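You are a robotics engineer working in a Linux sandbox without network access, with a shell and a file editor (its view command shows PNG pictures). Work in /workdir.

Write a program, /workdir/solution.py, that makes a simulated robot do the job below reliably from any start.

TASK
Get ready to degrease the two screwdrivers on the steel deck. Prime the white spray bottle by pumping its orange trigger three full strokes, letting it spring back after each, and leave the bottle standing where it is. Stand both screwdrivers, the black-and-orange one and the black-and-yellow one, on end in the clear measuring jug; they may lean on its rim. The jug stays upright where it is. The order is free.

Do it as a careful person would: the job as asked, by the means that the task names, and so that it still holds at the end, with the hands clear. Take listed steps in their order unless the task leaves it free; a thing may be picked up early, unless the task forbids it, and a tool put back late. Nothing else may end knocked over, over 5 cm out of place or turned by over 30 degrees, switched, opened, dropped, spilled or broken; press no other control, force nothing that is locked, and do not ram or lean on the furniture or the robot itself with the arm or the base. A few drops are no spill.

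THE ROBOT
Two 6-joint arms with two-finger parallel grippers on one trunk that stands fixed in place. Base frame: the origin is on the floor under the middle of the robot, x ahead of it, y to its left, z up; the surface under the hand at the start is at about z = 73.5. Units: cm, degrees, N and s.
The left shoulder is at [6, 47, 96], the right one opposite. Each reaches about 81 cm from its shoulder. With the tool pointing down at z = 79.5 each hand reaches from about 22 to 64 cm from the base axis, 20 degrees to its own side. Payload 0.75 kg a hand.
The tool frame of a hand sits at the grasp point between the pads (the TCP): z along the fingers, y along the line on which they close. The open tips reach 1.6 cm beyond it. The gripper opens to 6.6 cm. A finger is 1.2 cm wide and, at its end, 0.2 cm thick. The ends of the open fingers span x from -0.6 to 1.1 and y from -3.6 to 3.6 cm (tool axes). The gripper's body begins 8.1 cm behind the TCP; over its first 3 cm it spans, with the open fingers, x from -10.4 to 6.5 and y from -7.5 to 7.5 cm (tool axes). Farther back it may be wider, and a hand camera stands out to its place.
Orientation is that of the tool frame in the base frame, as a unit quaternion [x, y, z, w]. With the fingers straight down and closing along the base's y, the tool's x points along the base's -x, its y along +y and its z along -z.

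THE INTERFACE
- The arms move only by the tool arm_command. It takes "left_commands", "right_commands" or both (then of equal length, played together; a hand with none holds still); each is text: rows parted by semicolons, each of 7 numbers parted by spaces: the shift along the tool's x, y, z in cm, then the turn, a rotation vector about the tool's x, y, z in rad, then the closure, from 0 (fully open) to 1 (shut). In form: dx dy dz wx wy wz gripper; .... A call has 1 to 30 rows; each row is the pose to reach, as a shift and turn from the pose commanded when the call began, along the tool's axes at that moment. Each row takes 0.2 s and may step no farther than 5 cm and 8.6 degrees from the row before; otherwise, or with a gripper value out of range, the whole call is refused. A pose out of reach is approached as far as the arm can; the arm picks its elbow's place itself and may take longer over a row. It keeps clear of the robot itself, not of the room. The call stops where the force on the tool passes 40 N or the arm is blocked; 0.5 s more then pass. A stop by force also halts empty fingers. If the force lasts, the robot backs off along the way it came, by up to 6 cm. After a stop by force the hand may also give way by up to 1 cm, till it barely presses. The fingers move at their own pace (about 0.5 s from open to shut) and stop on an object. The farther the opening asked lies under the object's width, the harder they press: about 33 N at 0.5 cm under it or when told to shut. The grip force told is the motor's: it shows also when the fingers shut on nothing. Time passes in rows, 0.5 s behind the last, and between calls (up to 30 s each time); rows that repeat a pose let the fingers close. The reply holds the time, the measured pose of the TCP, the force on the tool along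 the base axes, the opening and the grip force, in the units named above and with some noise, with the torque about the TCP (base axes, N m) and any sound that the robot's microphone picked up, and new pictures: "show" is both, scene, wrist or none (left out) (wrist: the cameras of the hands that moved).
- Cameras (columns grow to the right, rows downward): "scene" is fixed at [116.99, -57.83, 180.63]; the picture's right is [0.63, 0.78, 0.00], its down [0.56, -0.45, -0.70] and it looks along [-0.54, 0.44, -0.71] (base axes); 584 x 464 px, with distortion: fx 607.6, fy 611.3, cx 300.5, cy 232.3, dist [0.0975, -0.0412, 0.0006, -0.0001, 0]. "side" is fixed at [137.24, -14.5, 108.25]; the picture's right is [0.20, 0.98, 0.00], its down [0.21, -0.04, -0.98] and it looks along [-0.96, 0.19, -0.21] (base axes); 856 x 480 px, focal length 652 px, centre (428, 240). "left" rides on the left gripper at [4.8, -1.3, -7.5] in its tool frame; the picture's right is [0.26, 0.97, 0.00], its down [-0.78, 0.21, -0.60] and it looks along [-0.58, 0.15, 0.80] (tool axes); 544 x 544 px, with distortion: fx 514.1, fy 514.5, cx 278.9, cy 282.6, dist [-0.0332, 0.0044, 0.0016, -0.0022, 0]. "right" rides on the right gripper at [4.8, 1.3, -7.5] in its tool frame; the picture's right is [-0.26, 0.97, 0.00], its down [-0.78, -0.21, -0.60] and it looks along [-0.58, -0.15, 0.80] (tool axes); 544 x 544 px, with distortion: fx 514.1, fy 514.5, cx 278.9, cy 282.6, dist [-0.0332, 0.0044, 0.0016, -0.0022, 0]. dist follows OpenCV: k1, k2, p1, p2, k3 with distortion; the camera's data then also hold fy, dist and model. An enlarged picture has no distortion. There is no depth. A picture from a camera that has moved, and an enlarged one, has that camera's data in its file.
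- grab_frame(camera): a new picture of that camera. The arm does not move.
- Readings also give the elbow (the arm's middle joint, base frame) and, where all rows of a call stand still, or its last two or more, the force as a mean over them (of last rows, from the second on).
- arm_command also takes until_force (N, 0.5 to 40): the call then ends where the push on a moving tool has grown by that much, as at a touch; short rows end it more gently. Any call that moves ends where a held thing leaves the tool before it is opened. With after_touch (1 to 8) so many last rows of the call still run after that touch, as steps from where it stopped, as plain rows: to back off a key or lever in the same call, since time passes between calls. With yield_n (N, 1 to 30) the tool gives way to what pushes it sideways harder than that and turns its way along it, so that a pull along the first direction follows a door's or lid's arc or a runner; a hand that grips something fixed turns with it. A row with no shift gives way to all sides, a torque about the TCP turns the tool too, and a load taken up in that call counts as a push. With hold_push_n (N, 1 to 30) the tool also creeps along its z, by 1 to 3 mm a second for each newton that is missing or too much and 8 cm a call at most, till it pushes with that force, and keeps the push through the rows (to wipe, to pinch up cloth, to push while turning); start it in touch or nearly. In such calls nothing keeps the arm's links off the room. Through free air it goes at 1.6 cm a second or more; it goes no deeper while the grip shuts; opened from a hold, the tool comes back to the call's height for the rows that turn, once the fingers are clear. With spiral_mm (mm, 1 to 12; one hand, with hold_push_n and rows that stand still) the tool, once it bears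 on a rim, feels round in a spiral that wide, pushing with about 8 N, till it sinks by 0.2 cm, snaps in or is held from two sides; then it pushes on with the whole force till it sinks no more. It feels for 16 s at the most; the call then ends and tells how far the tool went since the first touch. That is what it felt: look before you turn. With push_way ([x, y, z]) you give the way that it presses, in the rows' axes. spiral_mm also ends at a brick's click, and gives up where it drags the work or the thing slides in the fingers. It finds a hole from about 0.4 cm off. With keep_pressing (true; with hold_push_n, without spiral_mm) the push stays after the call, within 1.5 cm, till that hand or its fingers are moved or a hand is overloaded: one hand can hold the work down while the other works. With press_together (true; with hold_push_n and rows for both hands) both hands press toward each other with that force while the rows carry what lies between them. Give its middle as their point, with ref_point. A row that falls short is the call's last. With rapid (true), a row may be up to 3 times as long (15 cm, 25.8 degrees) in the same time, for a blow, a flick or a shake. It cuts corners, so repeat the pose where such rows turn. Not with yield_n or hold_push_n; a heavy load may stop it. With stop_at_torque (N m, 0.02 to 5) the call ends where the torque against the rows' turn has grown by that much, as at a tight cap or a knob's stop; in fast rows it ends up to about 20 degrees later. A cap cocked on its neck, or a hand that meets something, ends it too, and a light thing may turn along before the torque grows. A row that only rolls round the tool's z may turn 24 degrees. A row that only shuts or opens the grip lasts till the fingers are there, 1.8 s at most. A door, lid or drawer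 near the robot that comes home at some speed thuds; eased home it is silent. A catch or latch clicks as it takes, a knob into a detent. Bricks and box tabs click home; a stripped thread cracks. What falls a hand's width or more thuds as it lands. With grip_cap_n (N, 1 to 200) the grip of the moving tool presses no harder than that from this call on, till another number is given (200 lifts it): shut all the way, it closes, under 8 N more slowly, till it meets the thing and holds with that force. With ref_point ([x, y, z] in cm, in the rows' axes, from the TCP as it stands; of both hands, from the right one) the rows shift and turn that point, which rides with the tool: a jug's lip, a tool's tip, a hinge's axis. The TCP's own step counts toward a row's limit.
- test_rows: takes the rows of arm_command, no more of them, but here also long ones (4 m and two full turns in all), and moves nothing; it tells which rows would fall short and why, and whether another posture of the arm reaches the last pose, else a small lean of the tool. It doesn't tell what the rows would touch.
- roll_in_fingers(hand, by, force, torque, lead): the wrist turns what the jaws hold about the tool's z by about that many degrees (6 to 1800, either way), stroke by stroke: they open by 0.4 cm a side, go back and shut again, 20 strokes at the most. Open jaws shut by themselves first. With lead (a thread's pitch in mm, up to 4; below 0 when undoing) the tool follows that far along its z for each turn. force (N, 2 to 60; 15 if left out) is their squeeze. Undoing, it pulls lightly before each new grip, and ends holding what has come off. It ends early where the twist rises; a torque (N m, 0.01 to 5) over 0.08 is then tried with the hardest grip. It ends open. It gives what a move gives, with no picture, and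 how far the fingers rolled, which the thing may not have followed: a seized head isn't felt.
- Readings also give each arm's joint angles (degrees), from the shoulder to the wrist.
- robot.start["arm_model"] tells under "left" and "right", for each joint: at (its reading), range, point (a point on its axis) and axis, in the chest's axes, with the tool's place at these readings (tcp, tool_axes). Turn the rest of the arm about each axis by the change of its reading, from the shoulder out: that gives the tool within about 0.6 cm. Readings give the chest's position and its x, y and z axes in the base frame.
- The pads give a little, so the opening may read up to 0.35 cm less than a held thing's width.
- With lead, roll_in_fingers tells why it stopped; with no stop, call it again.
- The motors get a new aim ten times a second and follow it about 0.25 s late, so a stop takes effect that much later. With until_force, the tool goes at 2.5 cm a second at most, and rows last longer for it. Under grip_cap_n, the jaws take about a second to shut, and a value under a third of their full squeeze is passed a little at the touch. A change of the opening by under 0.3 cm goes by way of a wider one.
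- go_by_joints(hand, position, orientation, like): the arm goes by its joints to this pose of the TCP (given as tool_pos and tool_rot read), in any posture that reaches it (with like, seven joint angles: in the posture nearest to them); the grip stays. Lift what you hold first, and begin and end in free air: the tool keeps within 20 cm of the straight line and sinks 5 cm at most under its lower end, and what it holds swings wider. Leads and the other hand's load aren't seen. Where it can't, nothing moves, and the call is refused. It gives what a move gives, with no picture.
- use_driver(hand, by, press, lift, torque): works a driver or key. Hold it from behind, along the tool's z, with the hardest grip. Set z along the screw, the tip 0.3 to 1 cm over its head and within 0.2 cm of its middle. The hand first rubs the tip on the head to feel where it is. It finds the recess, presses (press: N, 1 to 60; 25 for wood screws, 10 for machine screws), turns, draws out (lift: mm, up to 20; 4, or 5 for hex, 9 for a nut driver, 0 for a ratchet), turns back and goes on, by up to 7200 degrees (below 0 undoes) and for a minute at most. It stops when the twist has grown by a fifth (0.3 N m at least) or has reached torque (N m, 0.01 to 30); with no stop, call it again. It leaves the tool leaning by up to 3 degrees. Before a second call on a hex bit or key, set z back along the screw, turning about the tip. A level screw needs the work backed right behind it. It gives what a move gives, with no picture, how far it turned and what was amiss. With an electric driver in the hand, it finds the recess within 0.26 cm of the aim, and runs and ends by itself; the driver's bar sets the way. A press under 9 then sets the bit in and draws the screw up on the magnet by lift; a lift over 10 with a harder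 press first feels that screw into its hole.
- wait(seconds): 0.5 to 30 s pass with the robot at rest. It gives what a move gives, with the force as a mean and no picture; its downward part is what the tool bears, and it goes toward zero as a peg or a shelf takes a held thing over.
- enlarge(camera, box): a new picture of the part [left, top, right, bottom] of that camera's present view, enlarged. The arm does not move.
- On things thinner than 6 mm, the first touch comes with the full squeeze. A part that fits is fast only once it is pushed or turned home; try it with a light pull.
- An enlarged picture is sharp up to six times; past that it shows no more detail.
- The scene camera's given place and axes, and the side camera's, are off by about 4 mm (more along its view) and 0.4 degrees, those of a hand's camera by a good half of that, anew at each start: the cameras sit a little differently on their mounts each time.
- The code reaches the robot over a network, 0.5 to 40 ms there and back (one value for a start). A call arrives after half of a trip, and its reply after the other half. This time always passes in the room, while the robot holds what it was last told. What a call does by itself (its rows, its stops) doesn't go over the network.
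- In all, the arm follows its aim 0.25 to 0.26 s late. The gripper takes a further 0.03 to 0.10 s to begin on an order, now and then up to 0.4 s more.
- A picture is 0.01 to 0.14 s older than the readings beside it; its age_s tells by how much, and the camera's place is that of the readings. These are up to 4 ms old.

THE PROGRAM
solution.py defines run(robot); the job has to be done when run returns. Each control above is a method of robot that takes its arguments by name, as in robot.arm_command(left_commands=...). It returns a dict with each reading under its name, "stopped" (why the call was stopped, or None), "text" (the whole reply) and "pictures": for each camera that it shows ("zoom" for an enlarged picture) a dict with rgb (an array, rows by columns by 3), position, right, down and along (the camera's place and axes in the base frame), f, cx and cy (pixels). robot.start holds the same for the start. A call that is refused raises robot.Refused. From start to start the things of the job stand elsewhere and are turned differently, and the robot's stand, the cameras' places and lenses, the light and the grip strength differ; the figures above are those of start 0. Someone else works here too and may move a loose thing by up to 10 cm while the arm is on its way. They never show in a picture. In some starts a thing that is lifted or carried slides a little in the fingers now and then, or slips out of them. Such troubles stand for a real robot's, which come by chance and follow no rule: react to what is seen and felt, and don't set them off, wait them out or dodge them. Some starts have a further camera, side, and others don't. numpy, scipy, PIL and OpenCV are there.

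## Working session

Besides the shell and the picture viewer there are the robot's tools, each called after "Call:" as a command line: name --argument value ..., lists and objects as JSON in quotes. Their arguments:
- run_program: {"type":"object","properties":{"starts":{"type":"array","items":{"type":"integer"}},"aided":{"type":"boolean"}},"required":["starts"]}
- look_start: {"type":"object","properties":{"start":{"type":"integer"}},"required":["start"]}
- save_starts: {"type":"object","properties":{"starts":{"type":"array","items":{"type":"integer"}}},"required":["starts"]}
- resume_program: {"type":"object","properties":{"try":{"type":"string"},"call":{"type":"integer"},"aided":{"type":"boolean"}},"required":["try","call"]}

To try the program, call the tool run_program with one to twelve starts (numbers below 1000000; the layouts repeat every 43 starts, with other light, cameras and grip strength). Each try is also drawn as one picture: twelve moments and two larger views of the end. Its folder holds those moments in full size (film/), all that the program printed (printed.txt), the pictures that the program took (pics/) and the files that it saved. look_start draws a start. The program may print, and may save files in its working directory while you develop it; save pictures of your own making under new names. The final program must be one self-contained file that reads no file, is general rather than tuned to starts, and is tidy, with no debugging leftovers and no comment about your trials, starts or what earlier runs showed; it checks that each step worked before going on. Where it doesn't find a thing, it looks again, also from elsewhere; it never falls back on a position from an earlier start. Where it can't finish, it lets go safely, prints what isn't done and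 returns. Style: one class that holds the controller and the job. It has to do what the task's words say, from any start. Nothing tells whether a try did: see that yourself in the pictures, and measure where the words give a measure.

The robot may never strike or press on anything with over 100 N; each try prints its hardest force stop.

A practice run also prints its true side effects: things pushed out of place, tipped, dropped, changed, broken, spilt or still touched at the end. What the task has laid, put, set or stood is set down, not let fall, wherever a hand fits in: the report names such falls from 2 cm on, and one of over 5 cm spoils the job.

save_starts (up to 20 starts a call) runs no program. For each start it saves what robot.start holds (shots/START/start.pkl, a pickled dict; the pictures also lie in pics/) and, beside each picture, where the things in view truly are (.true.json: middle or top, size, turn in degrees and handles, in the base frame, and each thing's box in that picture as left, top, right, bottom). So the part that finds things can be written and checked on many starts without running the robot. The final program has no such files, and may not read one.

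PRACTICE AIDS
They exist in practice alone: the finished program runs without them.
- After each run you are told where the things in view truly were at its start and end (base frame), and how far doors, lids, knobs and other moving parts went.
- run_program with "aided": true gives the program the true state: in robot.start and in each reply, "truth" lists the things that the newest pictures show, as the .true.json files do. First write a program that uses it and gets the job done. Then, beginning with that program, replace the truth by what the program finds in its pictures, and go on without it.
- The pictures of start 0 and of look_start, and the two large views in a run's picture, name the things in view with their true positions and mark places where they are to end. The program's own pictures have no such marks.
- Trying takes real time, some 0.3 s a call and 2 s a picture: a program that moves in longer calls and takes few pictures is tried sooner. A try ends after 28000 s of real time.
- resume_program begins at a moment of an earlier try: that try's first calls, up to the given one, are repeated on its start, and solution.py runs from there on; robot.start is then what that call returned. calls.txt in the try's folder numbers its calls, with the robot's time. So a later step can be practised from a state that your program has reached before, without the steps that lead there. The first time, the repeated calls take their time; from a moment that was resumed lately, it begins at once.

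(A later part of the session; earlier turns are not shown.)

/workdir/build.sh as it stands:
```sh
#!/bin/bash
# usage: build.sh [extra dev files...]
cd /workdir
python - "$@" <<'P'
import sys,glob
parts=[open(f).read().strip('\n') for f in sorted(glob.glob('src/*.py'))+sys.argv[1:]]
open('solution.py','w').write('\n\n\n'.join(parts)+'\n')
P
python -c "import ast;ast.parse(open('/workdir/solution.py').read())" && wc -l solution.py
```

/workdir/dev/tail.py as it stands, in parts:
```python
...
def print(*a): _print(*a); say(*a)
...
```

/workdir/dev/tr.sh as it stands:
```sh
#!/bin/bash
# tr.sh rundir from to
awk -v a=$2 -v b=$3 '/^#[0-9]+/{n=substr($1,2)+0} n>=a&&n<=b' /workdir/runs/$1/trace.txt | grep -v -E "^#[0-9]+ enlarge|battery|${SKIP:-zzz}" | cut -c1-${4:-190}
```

View /workdir/runs/021_start37/film.png

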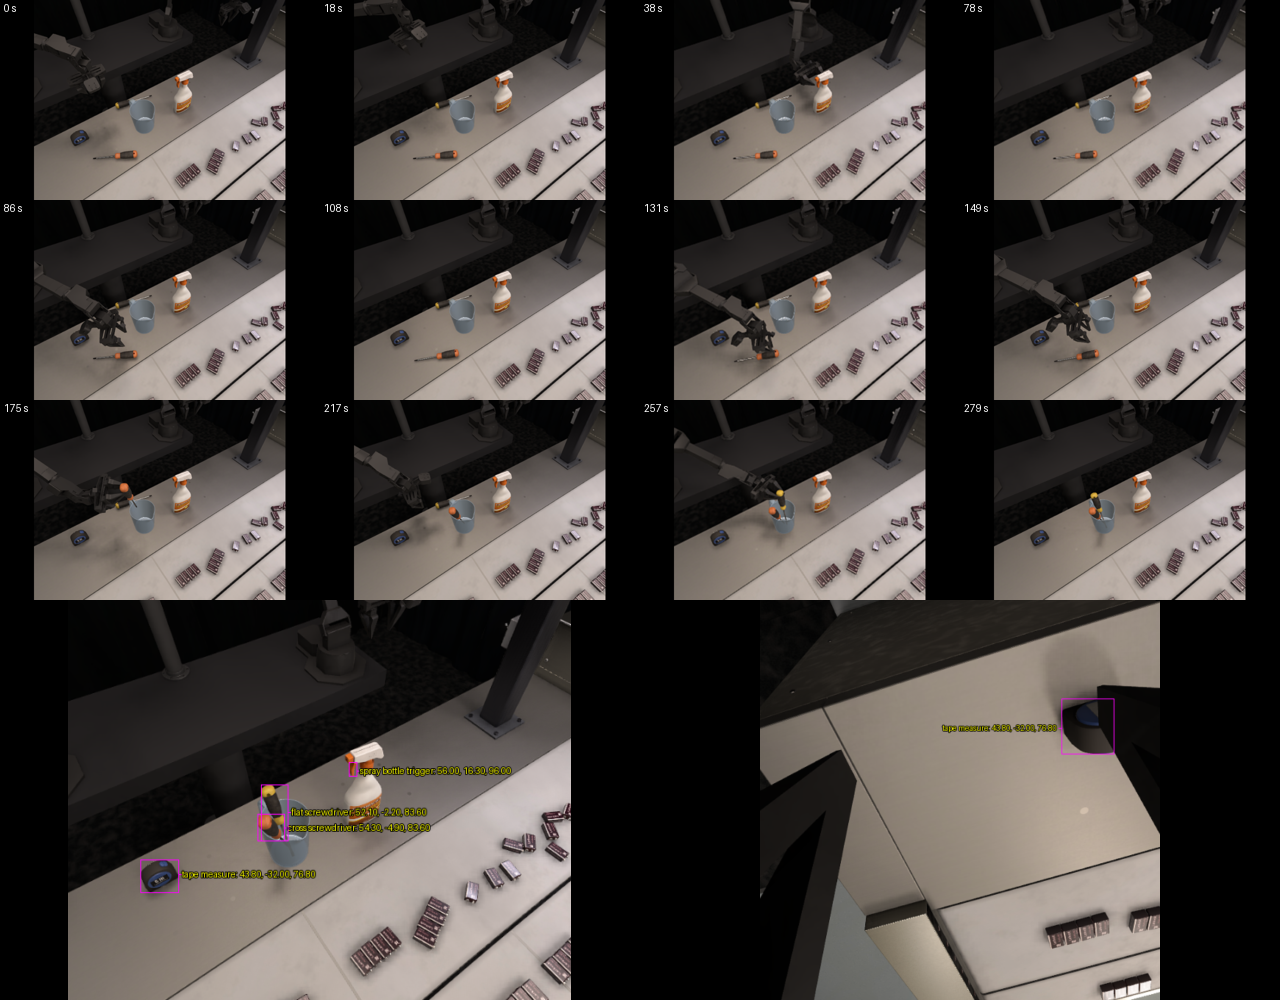

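```bash
cd /workdir; cp solution.py bak/solution_run021.py; python - <<'P'
import glob,cv2,numpy as np
tiles=[]
for s in range(33,43):
    f=sorted(glob.glob(f'runs/021_start{s}/film/*.png'))[-1]
    im=cv2.imread(f)
    im=cv2.resize(im,(500,int(500*im.shape[0]/im.shape[1])),interpolation=cv2.INTER_AREA)
    t=np.zeros((400,500,3),np.uint8); t[:min(400,im.shape[0])]=im[:400]
    cv2.putText(t,str(s),(8,28),0,0.9,(0,255,255),2); tiles.append(t)
tiles+= [np.zeros_like(tiles[0])]*2
cv2.imwrite('v/ends021.png',np.vstack([np.hstack(tiles[i:i+4]) for i in (0,4,8)]))
tiles=[]
for s in range(33,43):
    z=sorted(glob.glob(f'runs/021_start{s}/pics/*_zoom.png'))[-1]
    t=cv2.resize(cv2.imread(z),(360,360),interpolation=cv2.INTER_AREA)
    cv2.putText(t,str(s),(8,28),0,0.9,(0,255,255),2); tiles.append(t)
cv2.imwrite('v/zooms021.png',np.vstack([np.hstack(tiles[i:i+5]) for i in (0,5)]))
P
```

```text
(no output)
```

View /workdir/v/ends021.png

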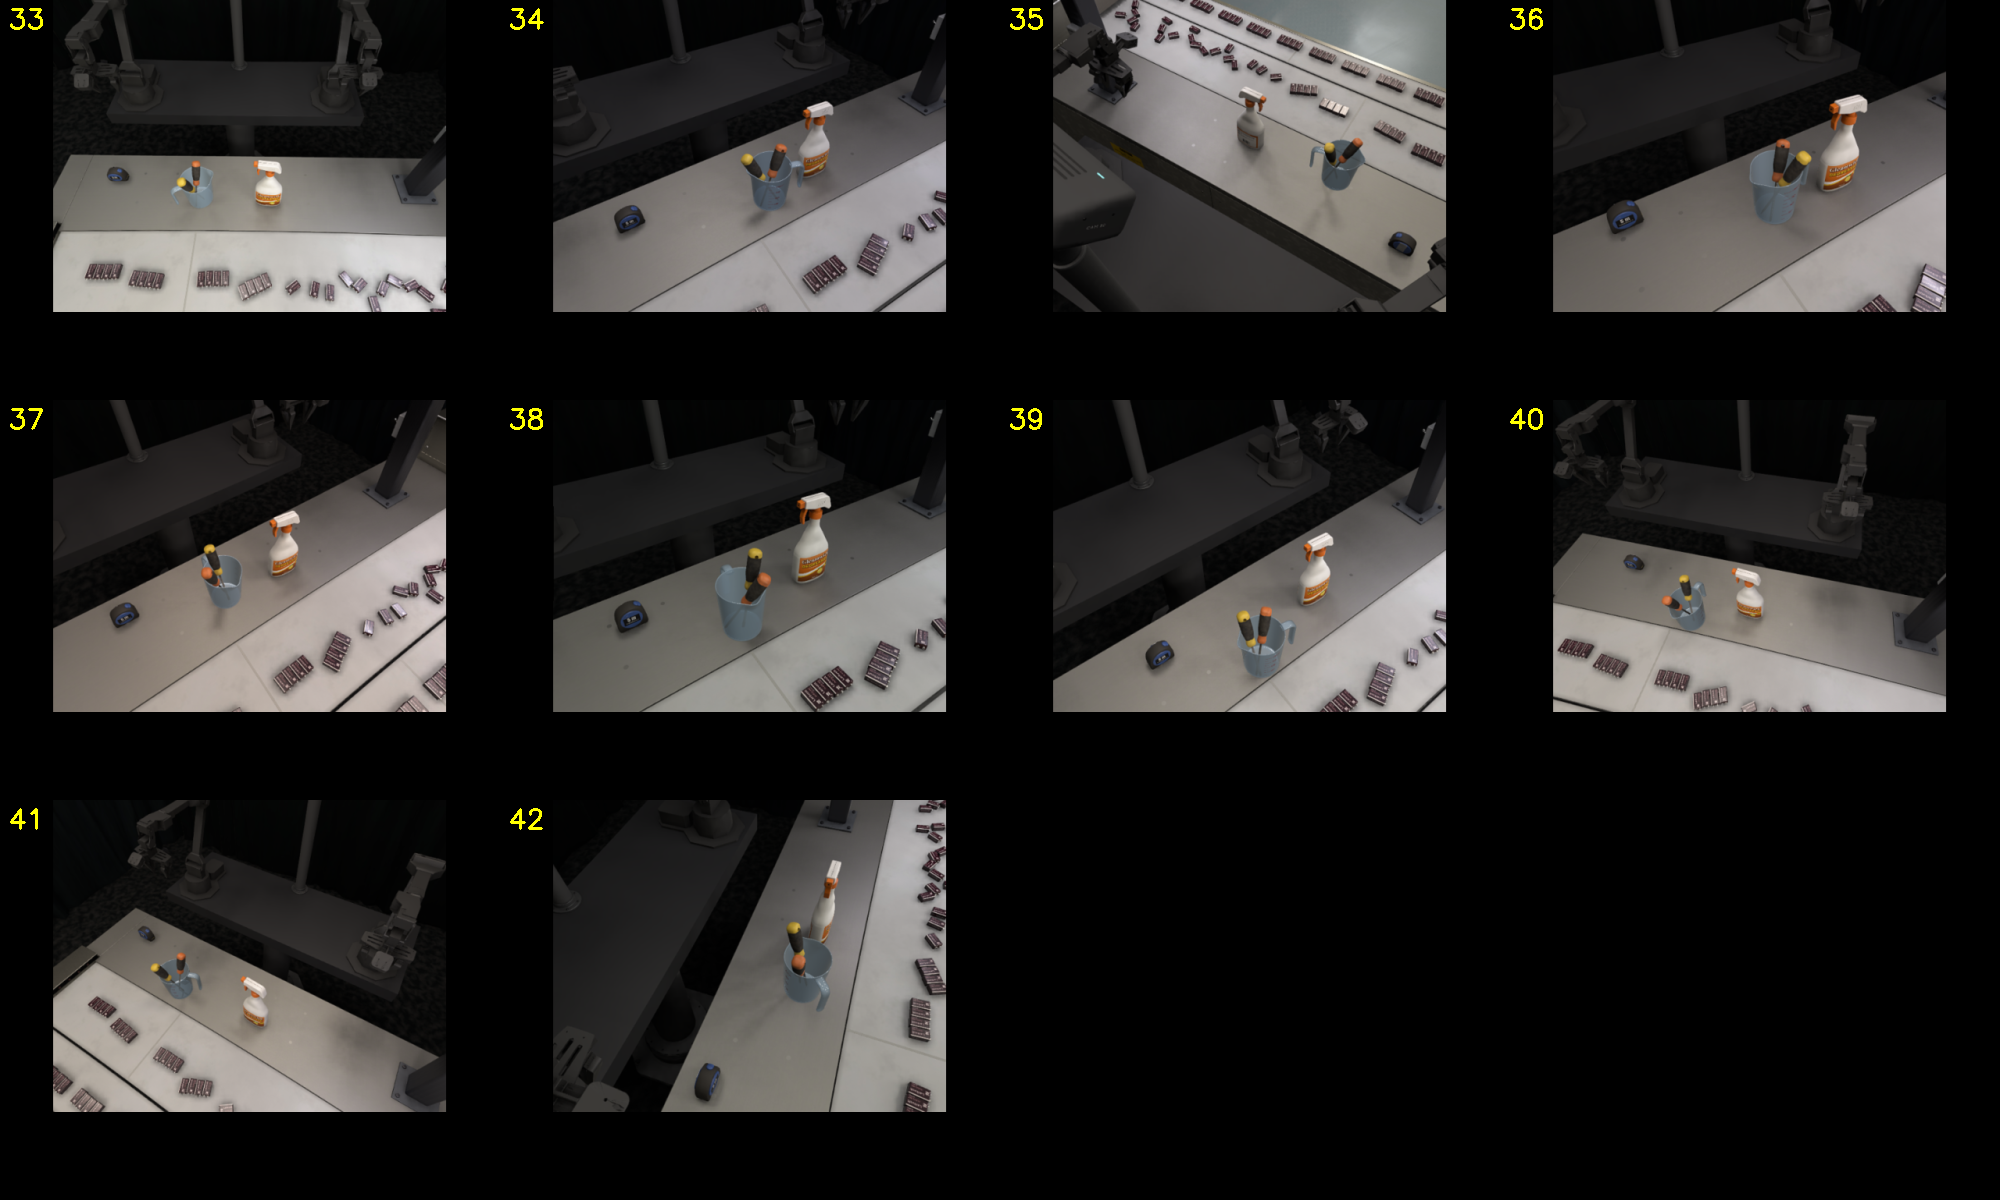

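View /workdir/v/zooms021.png

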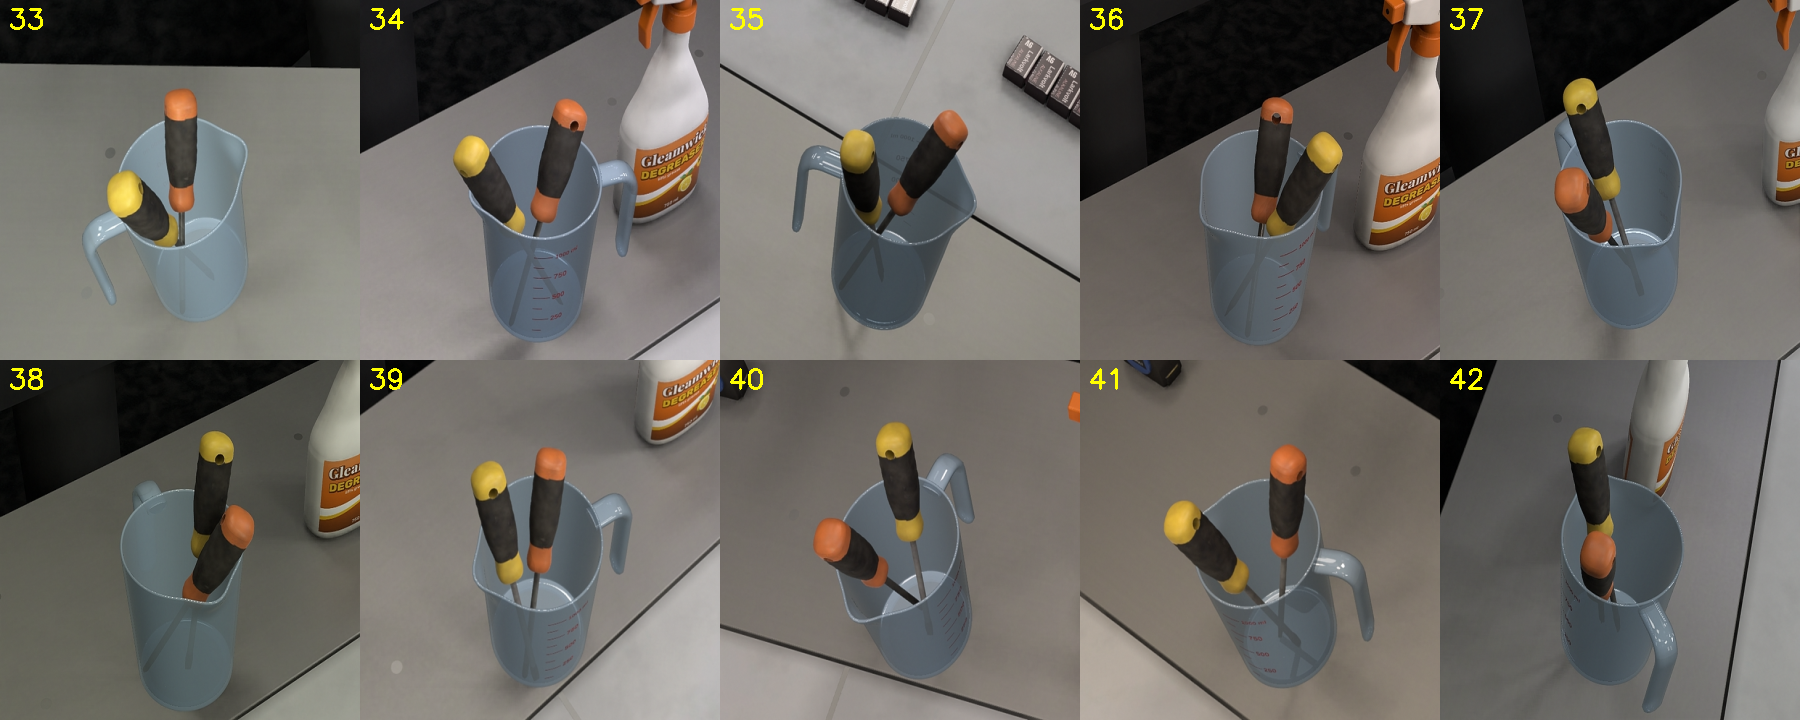

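```bash
cd /workdir; cat > solution.py <<'P'
def run(robot):
    for k, v in robot.start.items():
        if k.startswith('right') or k in ('time_s', 'stopped', 'heard'):
            print(k, v)
    for camera in ('right', 'scene', 'side'):
        reply = robot.grab_frame(camera=camera)
    for t in reply.get('truth') or []:
        if 'battery' not in t['name']:
            print({k: v for k, v in t.items() if k != 'box'})
    robot.enlarge(camera='side', box=[150, 180, 450, 480])
P
```

```text
(no output)
```

Call:
resume_program --try "021_start37" --call 108 --aided true

```text
start 37: the program ran to its end; ended at 132 s after 4 calls; force stops 1, the hardest at 40 N; side effects: none; picture: runs/022_start37/film.png
truly, at the start (base frame, cm): spray bottle trigger middle [56.5, 17.1, 96.0], turned to -0.0 degrees (shut 0.0, open 20.0); cross screwdriver middle [61.3, -22.0, 75.0], turned -120.0 degrees; flat screwdriver middle [37.8, 1.1, 75.0], turned 80.0 degrees; tape measure middle [43.8, -32.0, 76.8], turned 90.0 degrees; measuring jug middle [53.0, -2.3, 80.7], turned -172.0 degrees; spray bottle middle [56.5, 20.7, 87.0], turned 90.0 degrees
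truly, at the end (base frame, cm): spray bottle trigger middle [56.0, 16.3, 96.0], turned to -0.0 degrees (shut 0.0, open 20.0); cross screwdriver middle [62.0, -21.6, 75.0], turned -116.0 degrees; flat screwdriver middle [37.8, 1.1, 75.0], turned 80.0 degrees; measuring jug middle [53.0, -2.3, 80.7], turned -172.0 degrees; block battery middle [87.9, -18.0, 74.4], turned 84.0 degrees; block battery middle [87.5, -20.8, 74.4], turned 84.0 degrees; block battery middle [87.3, -23.6, 74.4], turned 85.0 degrees; block battery middle [87.0, -26.4, 74.4], turned 84.0 degrees; block battery middle [87.4, -3.6, 74.4], turned 94.0 degrees; block battery middle [84.7, -33.3, 74.4], turned 90.0 degrees; tape measure middle [43.8, -32.0, 76.8], turned 90.0 degrees; block battery middle [87.2, -0.8, 74.4], turned 93.0 degrees; block battery middle [87.2, 2.0, 74.4], turned 93.0 degrees; block battery middle [87.1, 4.8, 74.4], turned 93.0 degrees; spray bottle middle [56.3, 19.9, 87.0], turned 85.0 degrees; block battery middle [91.2, 11.4, 74.4], turned 114.0 degrees
truly, parts that move: spray bottle trigger turns from 0 (shut) to 20 (open) degrees: -0 at the start, -0 to 20 on the way, -0 at the end
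stopped stopped in row 3 (right hand): the force on the tool passed its limit at 40 N (the readings are from after the stop); the commanded pose is now the measured one
time_s 132.4
right_tool_pos [65.17, -15.36, 82.81]
right_tool_rot [0.803, 0.558, 0.199, 0.069]
right_wrist_force [-27.1, -15.6, 1.8]
right_ft_torque [-0.14, 0.01, 0.01]
right_opening 2.18
right_gripper_force 0.0
right_joint angles [29.9, 62.1, 0.0, 35.2, -6.7, 59.2, 142.4]
right_elbow [31.55, -32.49, 104.93]
right joints allow a turn about the tool's z of [30.0, -310.0]
{'name': 'spray bottle trigger', 'centre': [56.0, 16.3, 96.0], 'handles': [[55.9, 15.6, 95.5]], 'moves': 'turns', 'axis': [1.0, -0.09, 0.0], 'pivot': [56.0, 16.7, 98.3], 'now': -0.0, 'shut_open': [0.0, 20.0]}
{'name': 'cross screwdriver', 'centre': [62.0, -21.6, 75.0], 'size': [20.4, 3.4, 3.1], 'yaw': -116.0, 'tilt': 22, 'foot_top_z': [72.9, 77.1], 'handles': [[64.5, -16.5, 75.0]]}
{'name': 'flat screwdriver', 'centre': [37.8, 1.1, 75.0], 'size': [21.4, 3.4, 3.1], 'yaw': 80.0, 'tilt': 0, 'foot_top_z': [73.5, 76.6], 'handles': [[36.7, -4.8, 75.0]]}
{'name': 'measuring jug', 'centre': [53.0, -2.3, 80.7], 'size': [17.3, 12.0, 14.5], 'yaw': -172.0, 'tilt': 0, 'foot_top_z': [73.5, 88.0], 'handles': [[45.0, -3.4, 81.5]]}
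{'name': 'tape measure', 'centre': [43.8, -32.0, 76.8], 'size': [7.2, 3.2, 6.7], 'yaw': 90.0, 'tilt': 1, 'foot_top_z': [73.5, 80.2]}
{'name': 'spray bottle', 'centre': [56.3, 19.9, 87.0], 'size': [11.1, 5.8, 27.0], 'yaw': 85.0, 'tilt': 0, 'foot_top_z': [73.5, 100.5]}
```

Call:
resume_program --try "021_start37" --call 107 --aided true

```text
start 37: the program ran to its end; ended at 131 s after 4 calls; force stops 0; side effects: none; picture: runs/023_start37/film.png
truly, at the start (base frame, cm): spray bottle trigger middle [56.5, 17.1, 96.0], turned to -0.0 degrees (shut 0.0, open 20.0); cross screwdriver middle [61.3, -22.0, 75.0], turned -120.0 degrees; flat screwdriver middle [37.8, 1.1, 75.0], turned 80.0 degrees; tape measure middle [43.8, -32.0, 76.8], turned 90.0 degrees; measuring jug middle [53.0, -2.3, 80.7], turned -172.0 degrees; spray bottle middle [56.5, 20.7, 87.0], turned 90.0 degrees
truly, at the end (base frame, cm): spray bottle trigger middle [56.0, 16.3, 96.0], turned to -0.0 degrees (shut 0.0, open 20.0); cross screwdriver middle [62.0, -21.6, 75.0], turned -116.0 degrees; flat screwdriver middle [37.8, 1.1, 75.0], turned 80.0 degrees; measuring jug middle [53.0, -2.3, 80.7], turned -172.0 degrees; block battery middle [87.9, -18.0, 74.4], turned 84.0 degrees; block battery middle [87.5, -20.8, 74.4], turned 84.0 degrees; block battery middle [87.3, -23.6, 74.4], turned 85.0 degrees; block battery middle [87.0, -26.4, 74.4], turned 84.0 degrees; block battery middle [87.4, -3.6, 74.4], turned 94.0 degrees; block battery middle [87.2, -0.8, 74.4], turned 93.0 degrees; tape measure middle [43.8, -32.0, 76.8], turned 90.0 degrees; block battery middle [84.7, -33.3, 74.4], turned 90.0 degrees; block battery middle [87.2, 2.0, 74.4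], turned 93.0 degrees; block battery middle [87.1, 4.8, 74.4], turned 93.0 degrees; spray bottle middle [56.3, 19.9, 87.0], turned 85.0 degrees; block battery middle [91.2, 11.4, 74.4], turned 114.0 degrees
truly, parts that move: spray bottle trigger turns from 0 (shut) to 20 (open) degrees: -0 at the start, -0 to 20 on the way, -0 at the end
stopped None
time_s 131.1
right_tool_pos [64.93, -14.73, 81.58]
right_tool_rot [0.807, 0.554, 0.195, 0.064]
right_wrist_force [-7.6, -5.2, 1.4]
right_mean force [-7.0, -4.2, 2.08]
right_ft_torque [-0.2, 0.13, 0.0]
right_opening 2.17
right_gripper_force 0.1
right_joint angles [30.4, 64.2, 0.0, 33.2, -6.5, 59.7, 143.5]
right_elbow [31.57, -32.1, 103.75]
right joints allow a turn about the tool's z of [30.0, -310.0]
{'name': 'spray bottle trigger', 'centre': [56.0, 16.3, 96.0], 'handles': [[55.9, 15.6, 95.5]], 'moves': 'turns', 'axis': [1.0, -0.09, 0.0], 'pivot': [56.0, 16.7, 98.3], 'now': -0.0, 'shut_open': [0.0, 20.0]}
{'name': 'cross screwdriver', 'centre': [62.0, -21.6, 75.0], 'size': [20.4, 3.4, 3.1], 'yaw': -116.0, 'tilt': 22, 'foot_top_z': [72.9, 77.1], 'handles': [[64.5, -16.5, 75.0]]}
{'name': 'flat screwdriver', 'centre': [37.8, 1.1, 75.0], 'size': [21.4, 3.4, 3.1], 'yaw': 80.0, 'tilt': 0, 'foot_top_z': [73.5, 76.6], 'handles': [[36.7, -4.8, 75.0]]}
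{'name': 'measuring jug', 'centre': [53.0, -2.3, 80.7], 'size': [17.3, 12.0, 14.5], 'yaw': -172.0, 'tilt': 0, 'foot_top_z': [73.5, 88.0], 'handles': [[45.0, -3.4, 81.5]]}
{'name': 'tape measure', 'centre': [43.8, -32.0, 76.8], 'size': [7.2, 3.2, 6.7], 'yaw': 90.0, 'tilt': 1, 'foot_top_z': [73.5, 80.2]}
{'name': 'spray bottle', 'centre': [56.3, 19.9, 87.0], 'size': [11.1, 5.8, 27.0], 'yaw': 85.0, 'tilt': 0, 'foot_top_z': [73.5, 100.5]}
```

```bash
cd /workdir; ./build.sh; md5sum solution.py; ls runs | tail -4
```

```text
1561 solution.py
2a827a1a73850ed001b7944f4cb11b15  solution.py
021_start41
021_start42
022_start37
023_start37
```

```bash
cd /workdir; ls runs/022_start37/pics | grep png; python - <<'P'
import glob,cv2,numpy as np
fs=sorted(glob.glob('runs/022_start37/pics/*.png'))[-4:]
print(fs)
ims=[cv2.imread(f) for f in fs]
ims=[cv2.resize(i,(int(i.shape[1]*520/i.shape[0]),520)) for i in ims]
rows=[np.hstack(ims[:2]),np.hstack(ims[2:])]
w=max(r.shape[1] for r in rows)
cv2.imwrite('v/stop37.png',np.vstack([np.pad(r,((0,0),(0,w-r.shape[1]),(0,0))) for r in rows]))
P
```

```text
128_right.png
129_scene.png
130_side.png
131_zoom.png
['runs/022_start37/pics/128_right.png', 'runs/022_start37/pics/129_scene.png', 'runs/022_start37/pics/130_side.png', 'runs/022_start37/pics/131_zoom.png']
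```

View /workdir/v/stop37.png

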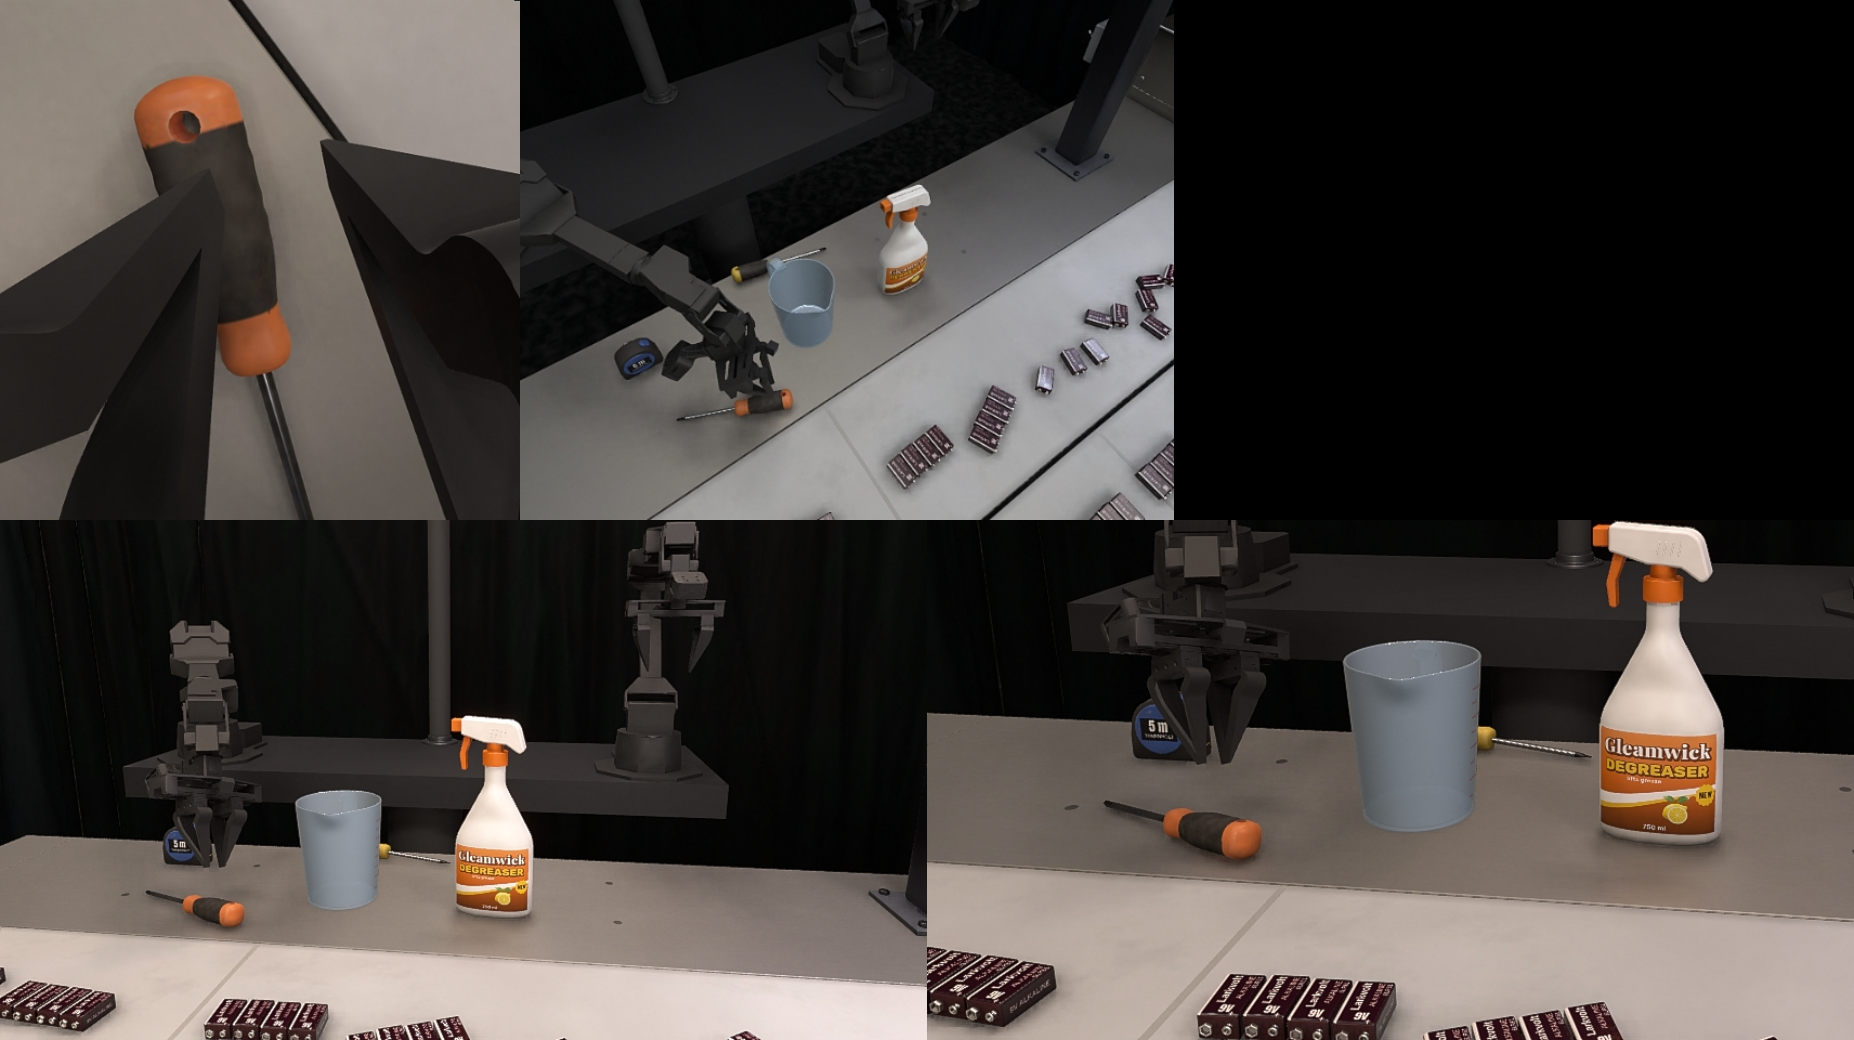

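```bash
cd /workdir; md5sum solution.py bak/solution_run021.py; for s in $(seq 33 42); do echo "$s: $(awk '$1>=15 && $1<=66 {printf "%s", ($4=="arm_command"? sprintf("a%.1f ", $2-t) : ($4=="grab_frame"?"G ":"")); } {t=$2}' runs/021_start$s/calls.txt)"; done; echo; SKIP='sight ' dev/tr.sh 020_start93 33 50 150 | grep -v track | head -40
```

```text
2a827a1a73850ed001b7944f4cb11b15  solution.py
2a827a1a73850ed001b7944f4cb11b15  bak/solution_run021.py
33: a6.9 G G a3.6 G a2.3 a1.3 G a1.4 a1.4 G a2.5 G a1.5 a1.4 G a2.5 a2.3 G a1.5 G a2.5 a2.3 G a1.5 G a2.5 a2.4 G a1.5 G a2.7 a6.4 a6.8 G G a6.3 
34: a6.9 G G a3.5 G a2.2 a1.4 a1.3 a1.3 G a1.4 a1.4 G a2.4 G a1.5 G a2.5 a2.3 G a1.5 G a2.5 a2.3 G a1.4 G a2.4 a2.4 G a1.5 G a2.6 a6.4 a6.8 G G 
35: a6.9 G G a3.5 G a2.2 G a1.4 G a2.5 G a1.5 a1.3 G a2.5 a2.3 G a1.7 a1.3 G a2.4 a2.4 G a1.5 a1.3 G a2.5 a2.3 G a1.7 G a2.7 a6.3 a6.6 G G 
36: a5.1 G G a4.2 a6.8 G G a3.8 a1.3 G a2.3 G a1.5 G a2.4 G a1.6 a1.8 G a2.4 a2.4 G a1.5 G a2.5 a2.3 G a1.5 G a2.6 a2.3 G a1.5 G a2.6 a6.4 a6.4 G 
37: G a4.3 a6.8 G G a3.4 G a2.3 a1.3 G a1.5 G a2.5 G a1.4 a1.4 G a2.5 a2.3 G a2.4 a2.4 G a1.4 G a2.4 a2.4 G a2.6 a6.4 a6.8 G G 
38: a6.9 G G a3.6 G a2.0 G a1.4 G a2.4 G a2.4 a2.6 G a1.5 G a2.5 a2.3 G a2.5 a2.4 G a2.7 a6.3 a6.9 G G a6.4 G G a2.7 G 
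39: a3.1 a6.7 G G a3.9 G a2.1 G a1.5 G a2.5 G a1.4 G a2.4 a2.4 G a1.5 a1.4 G a2.5 a2.4 G a2.5 a2.3 G a2.7 a6.6 a6.6 G G a6.8 G 
40: a6.9 G G a3.8 G a2.0 G a1.5 G a2.5 G a1.5 a1.3 G a2.5 a2.3 G a1.5 a1.3 G a2.4 a2.4 G a2.4 a2.4 G a2.6 a6.4 a6.6 G G a6.9 G 
41: a6.8 G G a3.6 G a2.3 a1.3 G a1.5 G a2.5 G a1.5 a1.3 a1.3 G a2.4 a2.4 G a2.5 a2.3 G a1.5 G a2.5 a2.3 G a1.5 G a2.7 a6.3 a7.0 G G a6.0 G 
42: a6.8 G G a3.4 G a2.3 a1.3 G a1.5 G a2.4 G a1.6 G a2.4 a2.4 G a2.5 a2.3 G a2.5 a2.3 G a1.5 a1.3 G a2.7 a6.3 a6.9 G G a5.6 G 

#33 grab_frame left
HEARD click
#34 t36 l 8 [51.18 16.95 92.52] miss [-0.21  0.11 -0.04] o 4.48 32.2 F [6.8, -12.4, -6.9]
#35 t38 l 8 [51.32 15.87 92.47] miss [-0.12 -0.17 -0.15] o 6.54 0.0 F [-7.3, 9.0, 4.3]
#36 grab_frame left
      truth spray bottle trigger [51.4, 11.6, 96.0] [[51.3, 10.9, 95.5]] -0.0
      truth spray bottle [51.4, 15.3, 87.0] 89.0 0 [73.5, 100.5]
#37 t40 l 3 [51.38 15.39 92.63] miss [ 0.   -0.17  0.03] o 6.54 0.0 F [-6.7, 10.2, 3.5]
#38 t41 l 3 [51.16 15.88 92.23] miss [-0.22  0.32 -0.37] o 6.54 0.0 F [5.1, -7.3, -0.6]
#39 t42 l 4 [51.39 15.53 92.56] miss [ 0.01 -0.03 -0.04] o 6.54 0.0 F [-2.7, 2.7, -5.8]
#40 grab_frame left
HEARD click
#41 t45 l 8 [51.26 16.22 92.48] miss [-0.03 -0.14 -0.07] o 4.48 33.0 F [6.2, -8.2, -2.5]
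#42 t47 l 8 [51.39 15.57 92.31] miss [ 0.04  0.   -0.31] o 6.56 0.1 F [-5.2, 8.2, 3.3]
#43 grab_frame left
      truth spray bottle trigger [51.3, 11.3, 96.0] [[51.2, 10.6, 95.5]] -0.0
      truth spray bottle [51.4, 15.0, 87.0] 88.0 0 [73.5, 100.5]
#44 t49 l 3 [51.35 15.32 92.49] miss [-0.    0.09 -0.13] o 6.56 0.1 F [-5.7, 9.1, 4.9]
#45 grab_frame left
HEARD click
#46 t51 l 8 [51.14 15.99 92.51] miss [-0.14 -0.04 -0.  ] o 4.48 30.8 F [5.4, -3.9, -7.3]
#47 t54 l 8 [51.22 15.16 92.44] miss [-0.11 -0.07 -0.14] o 6.6 0.0 F [-6.6, 8.4, 2.7]
#48 grab_frame left
      truth spray bottle trigger [51.2, 11.0, 96.0] [[51.1, 10.4, 95.5]] -0.0
      truth spray bottle [51.5, 14.7, 87.0] 86.0 0 [73.5, 100.5]
#49 t55 l 3 [51.24 14.98 92.6 ] miss [-0.1   0.03  0.  ] o 6.6 0.1 F [-6.7, 11.2, 3.9]
#50 grab_frame left
```

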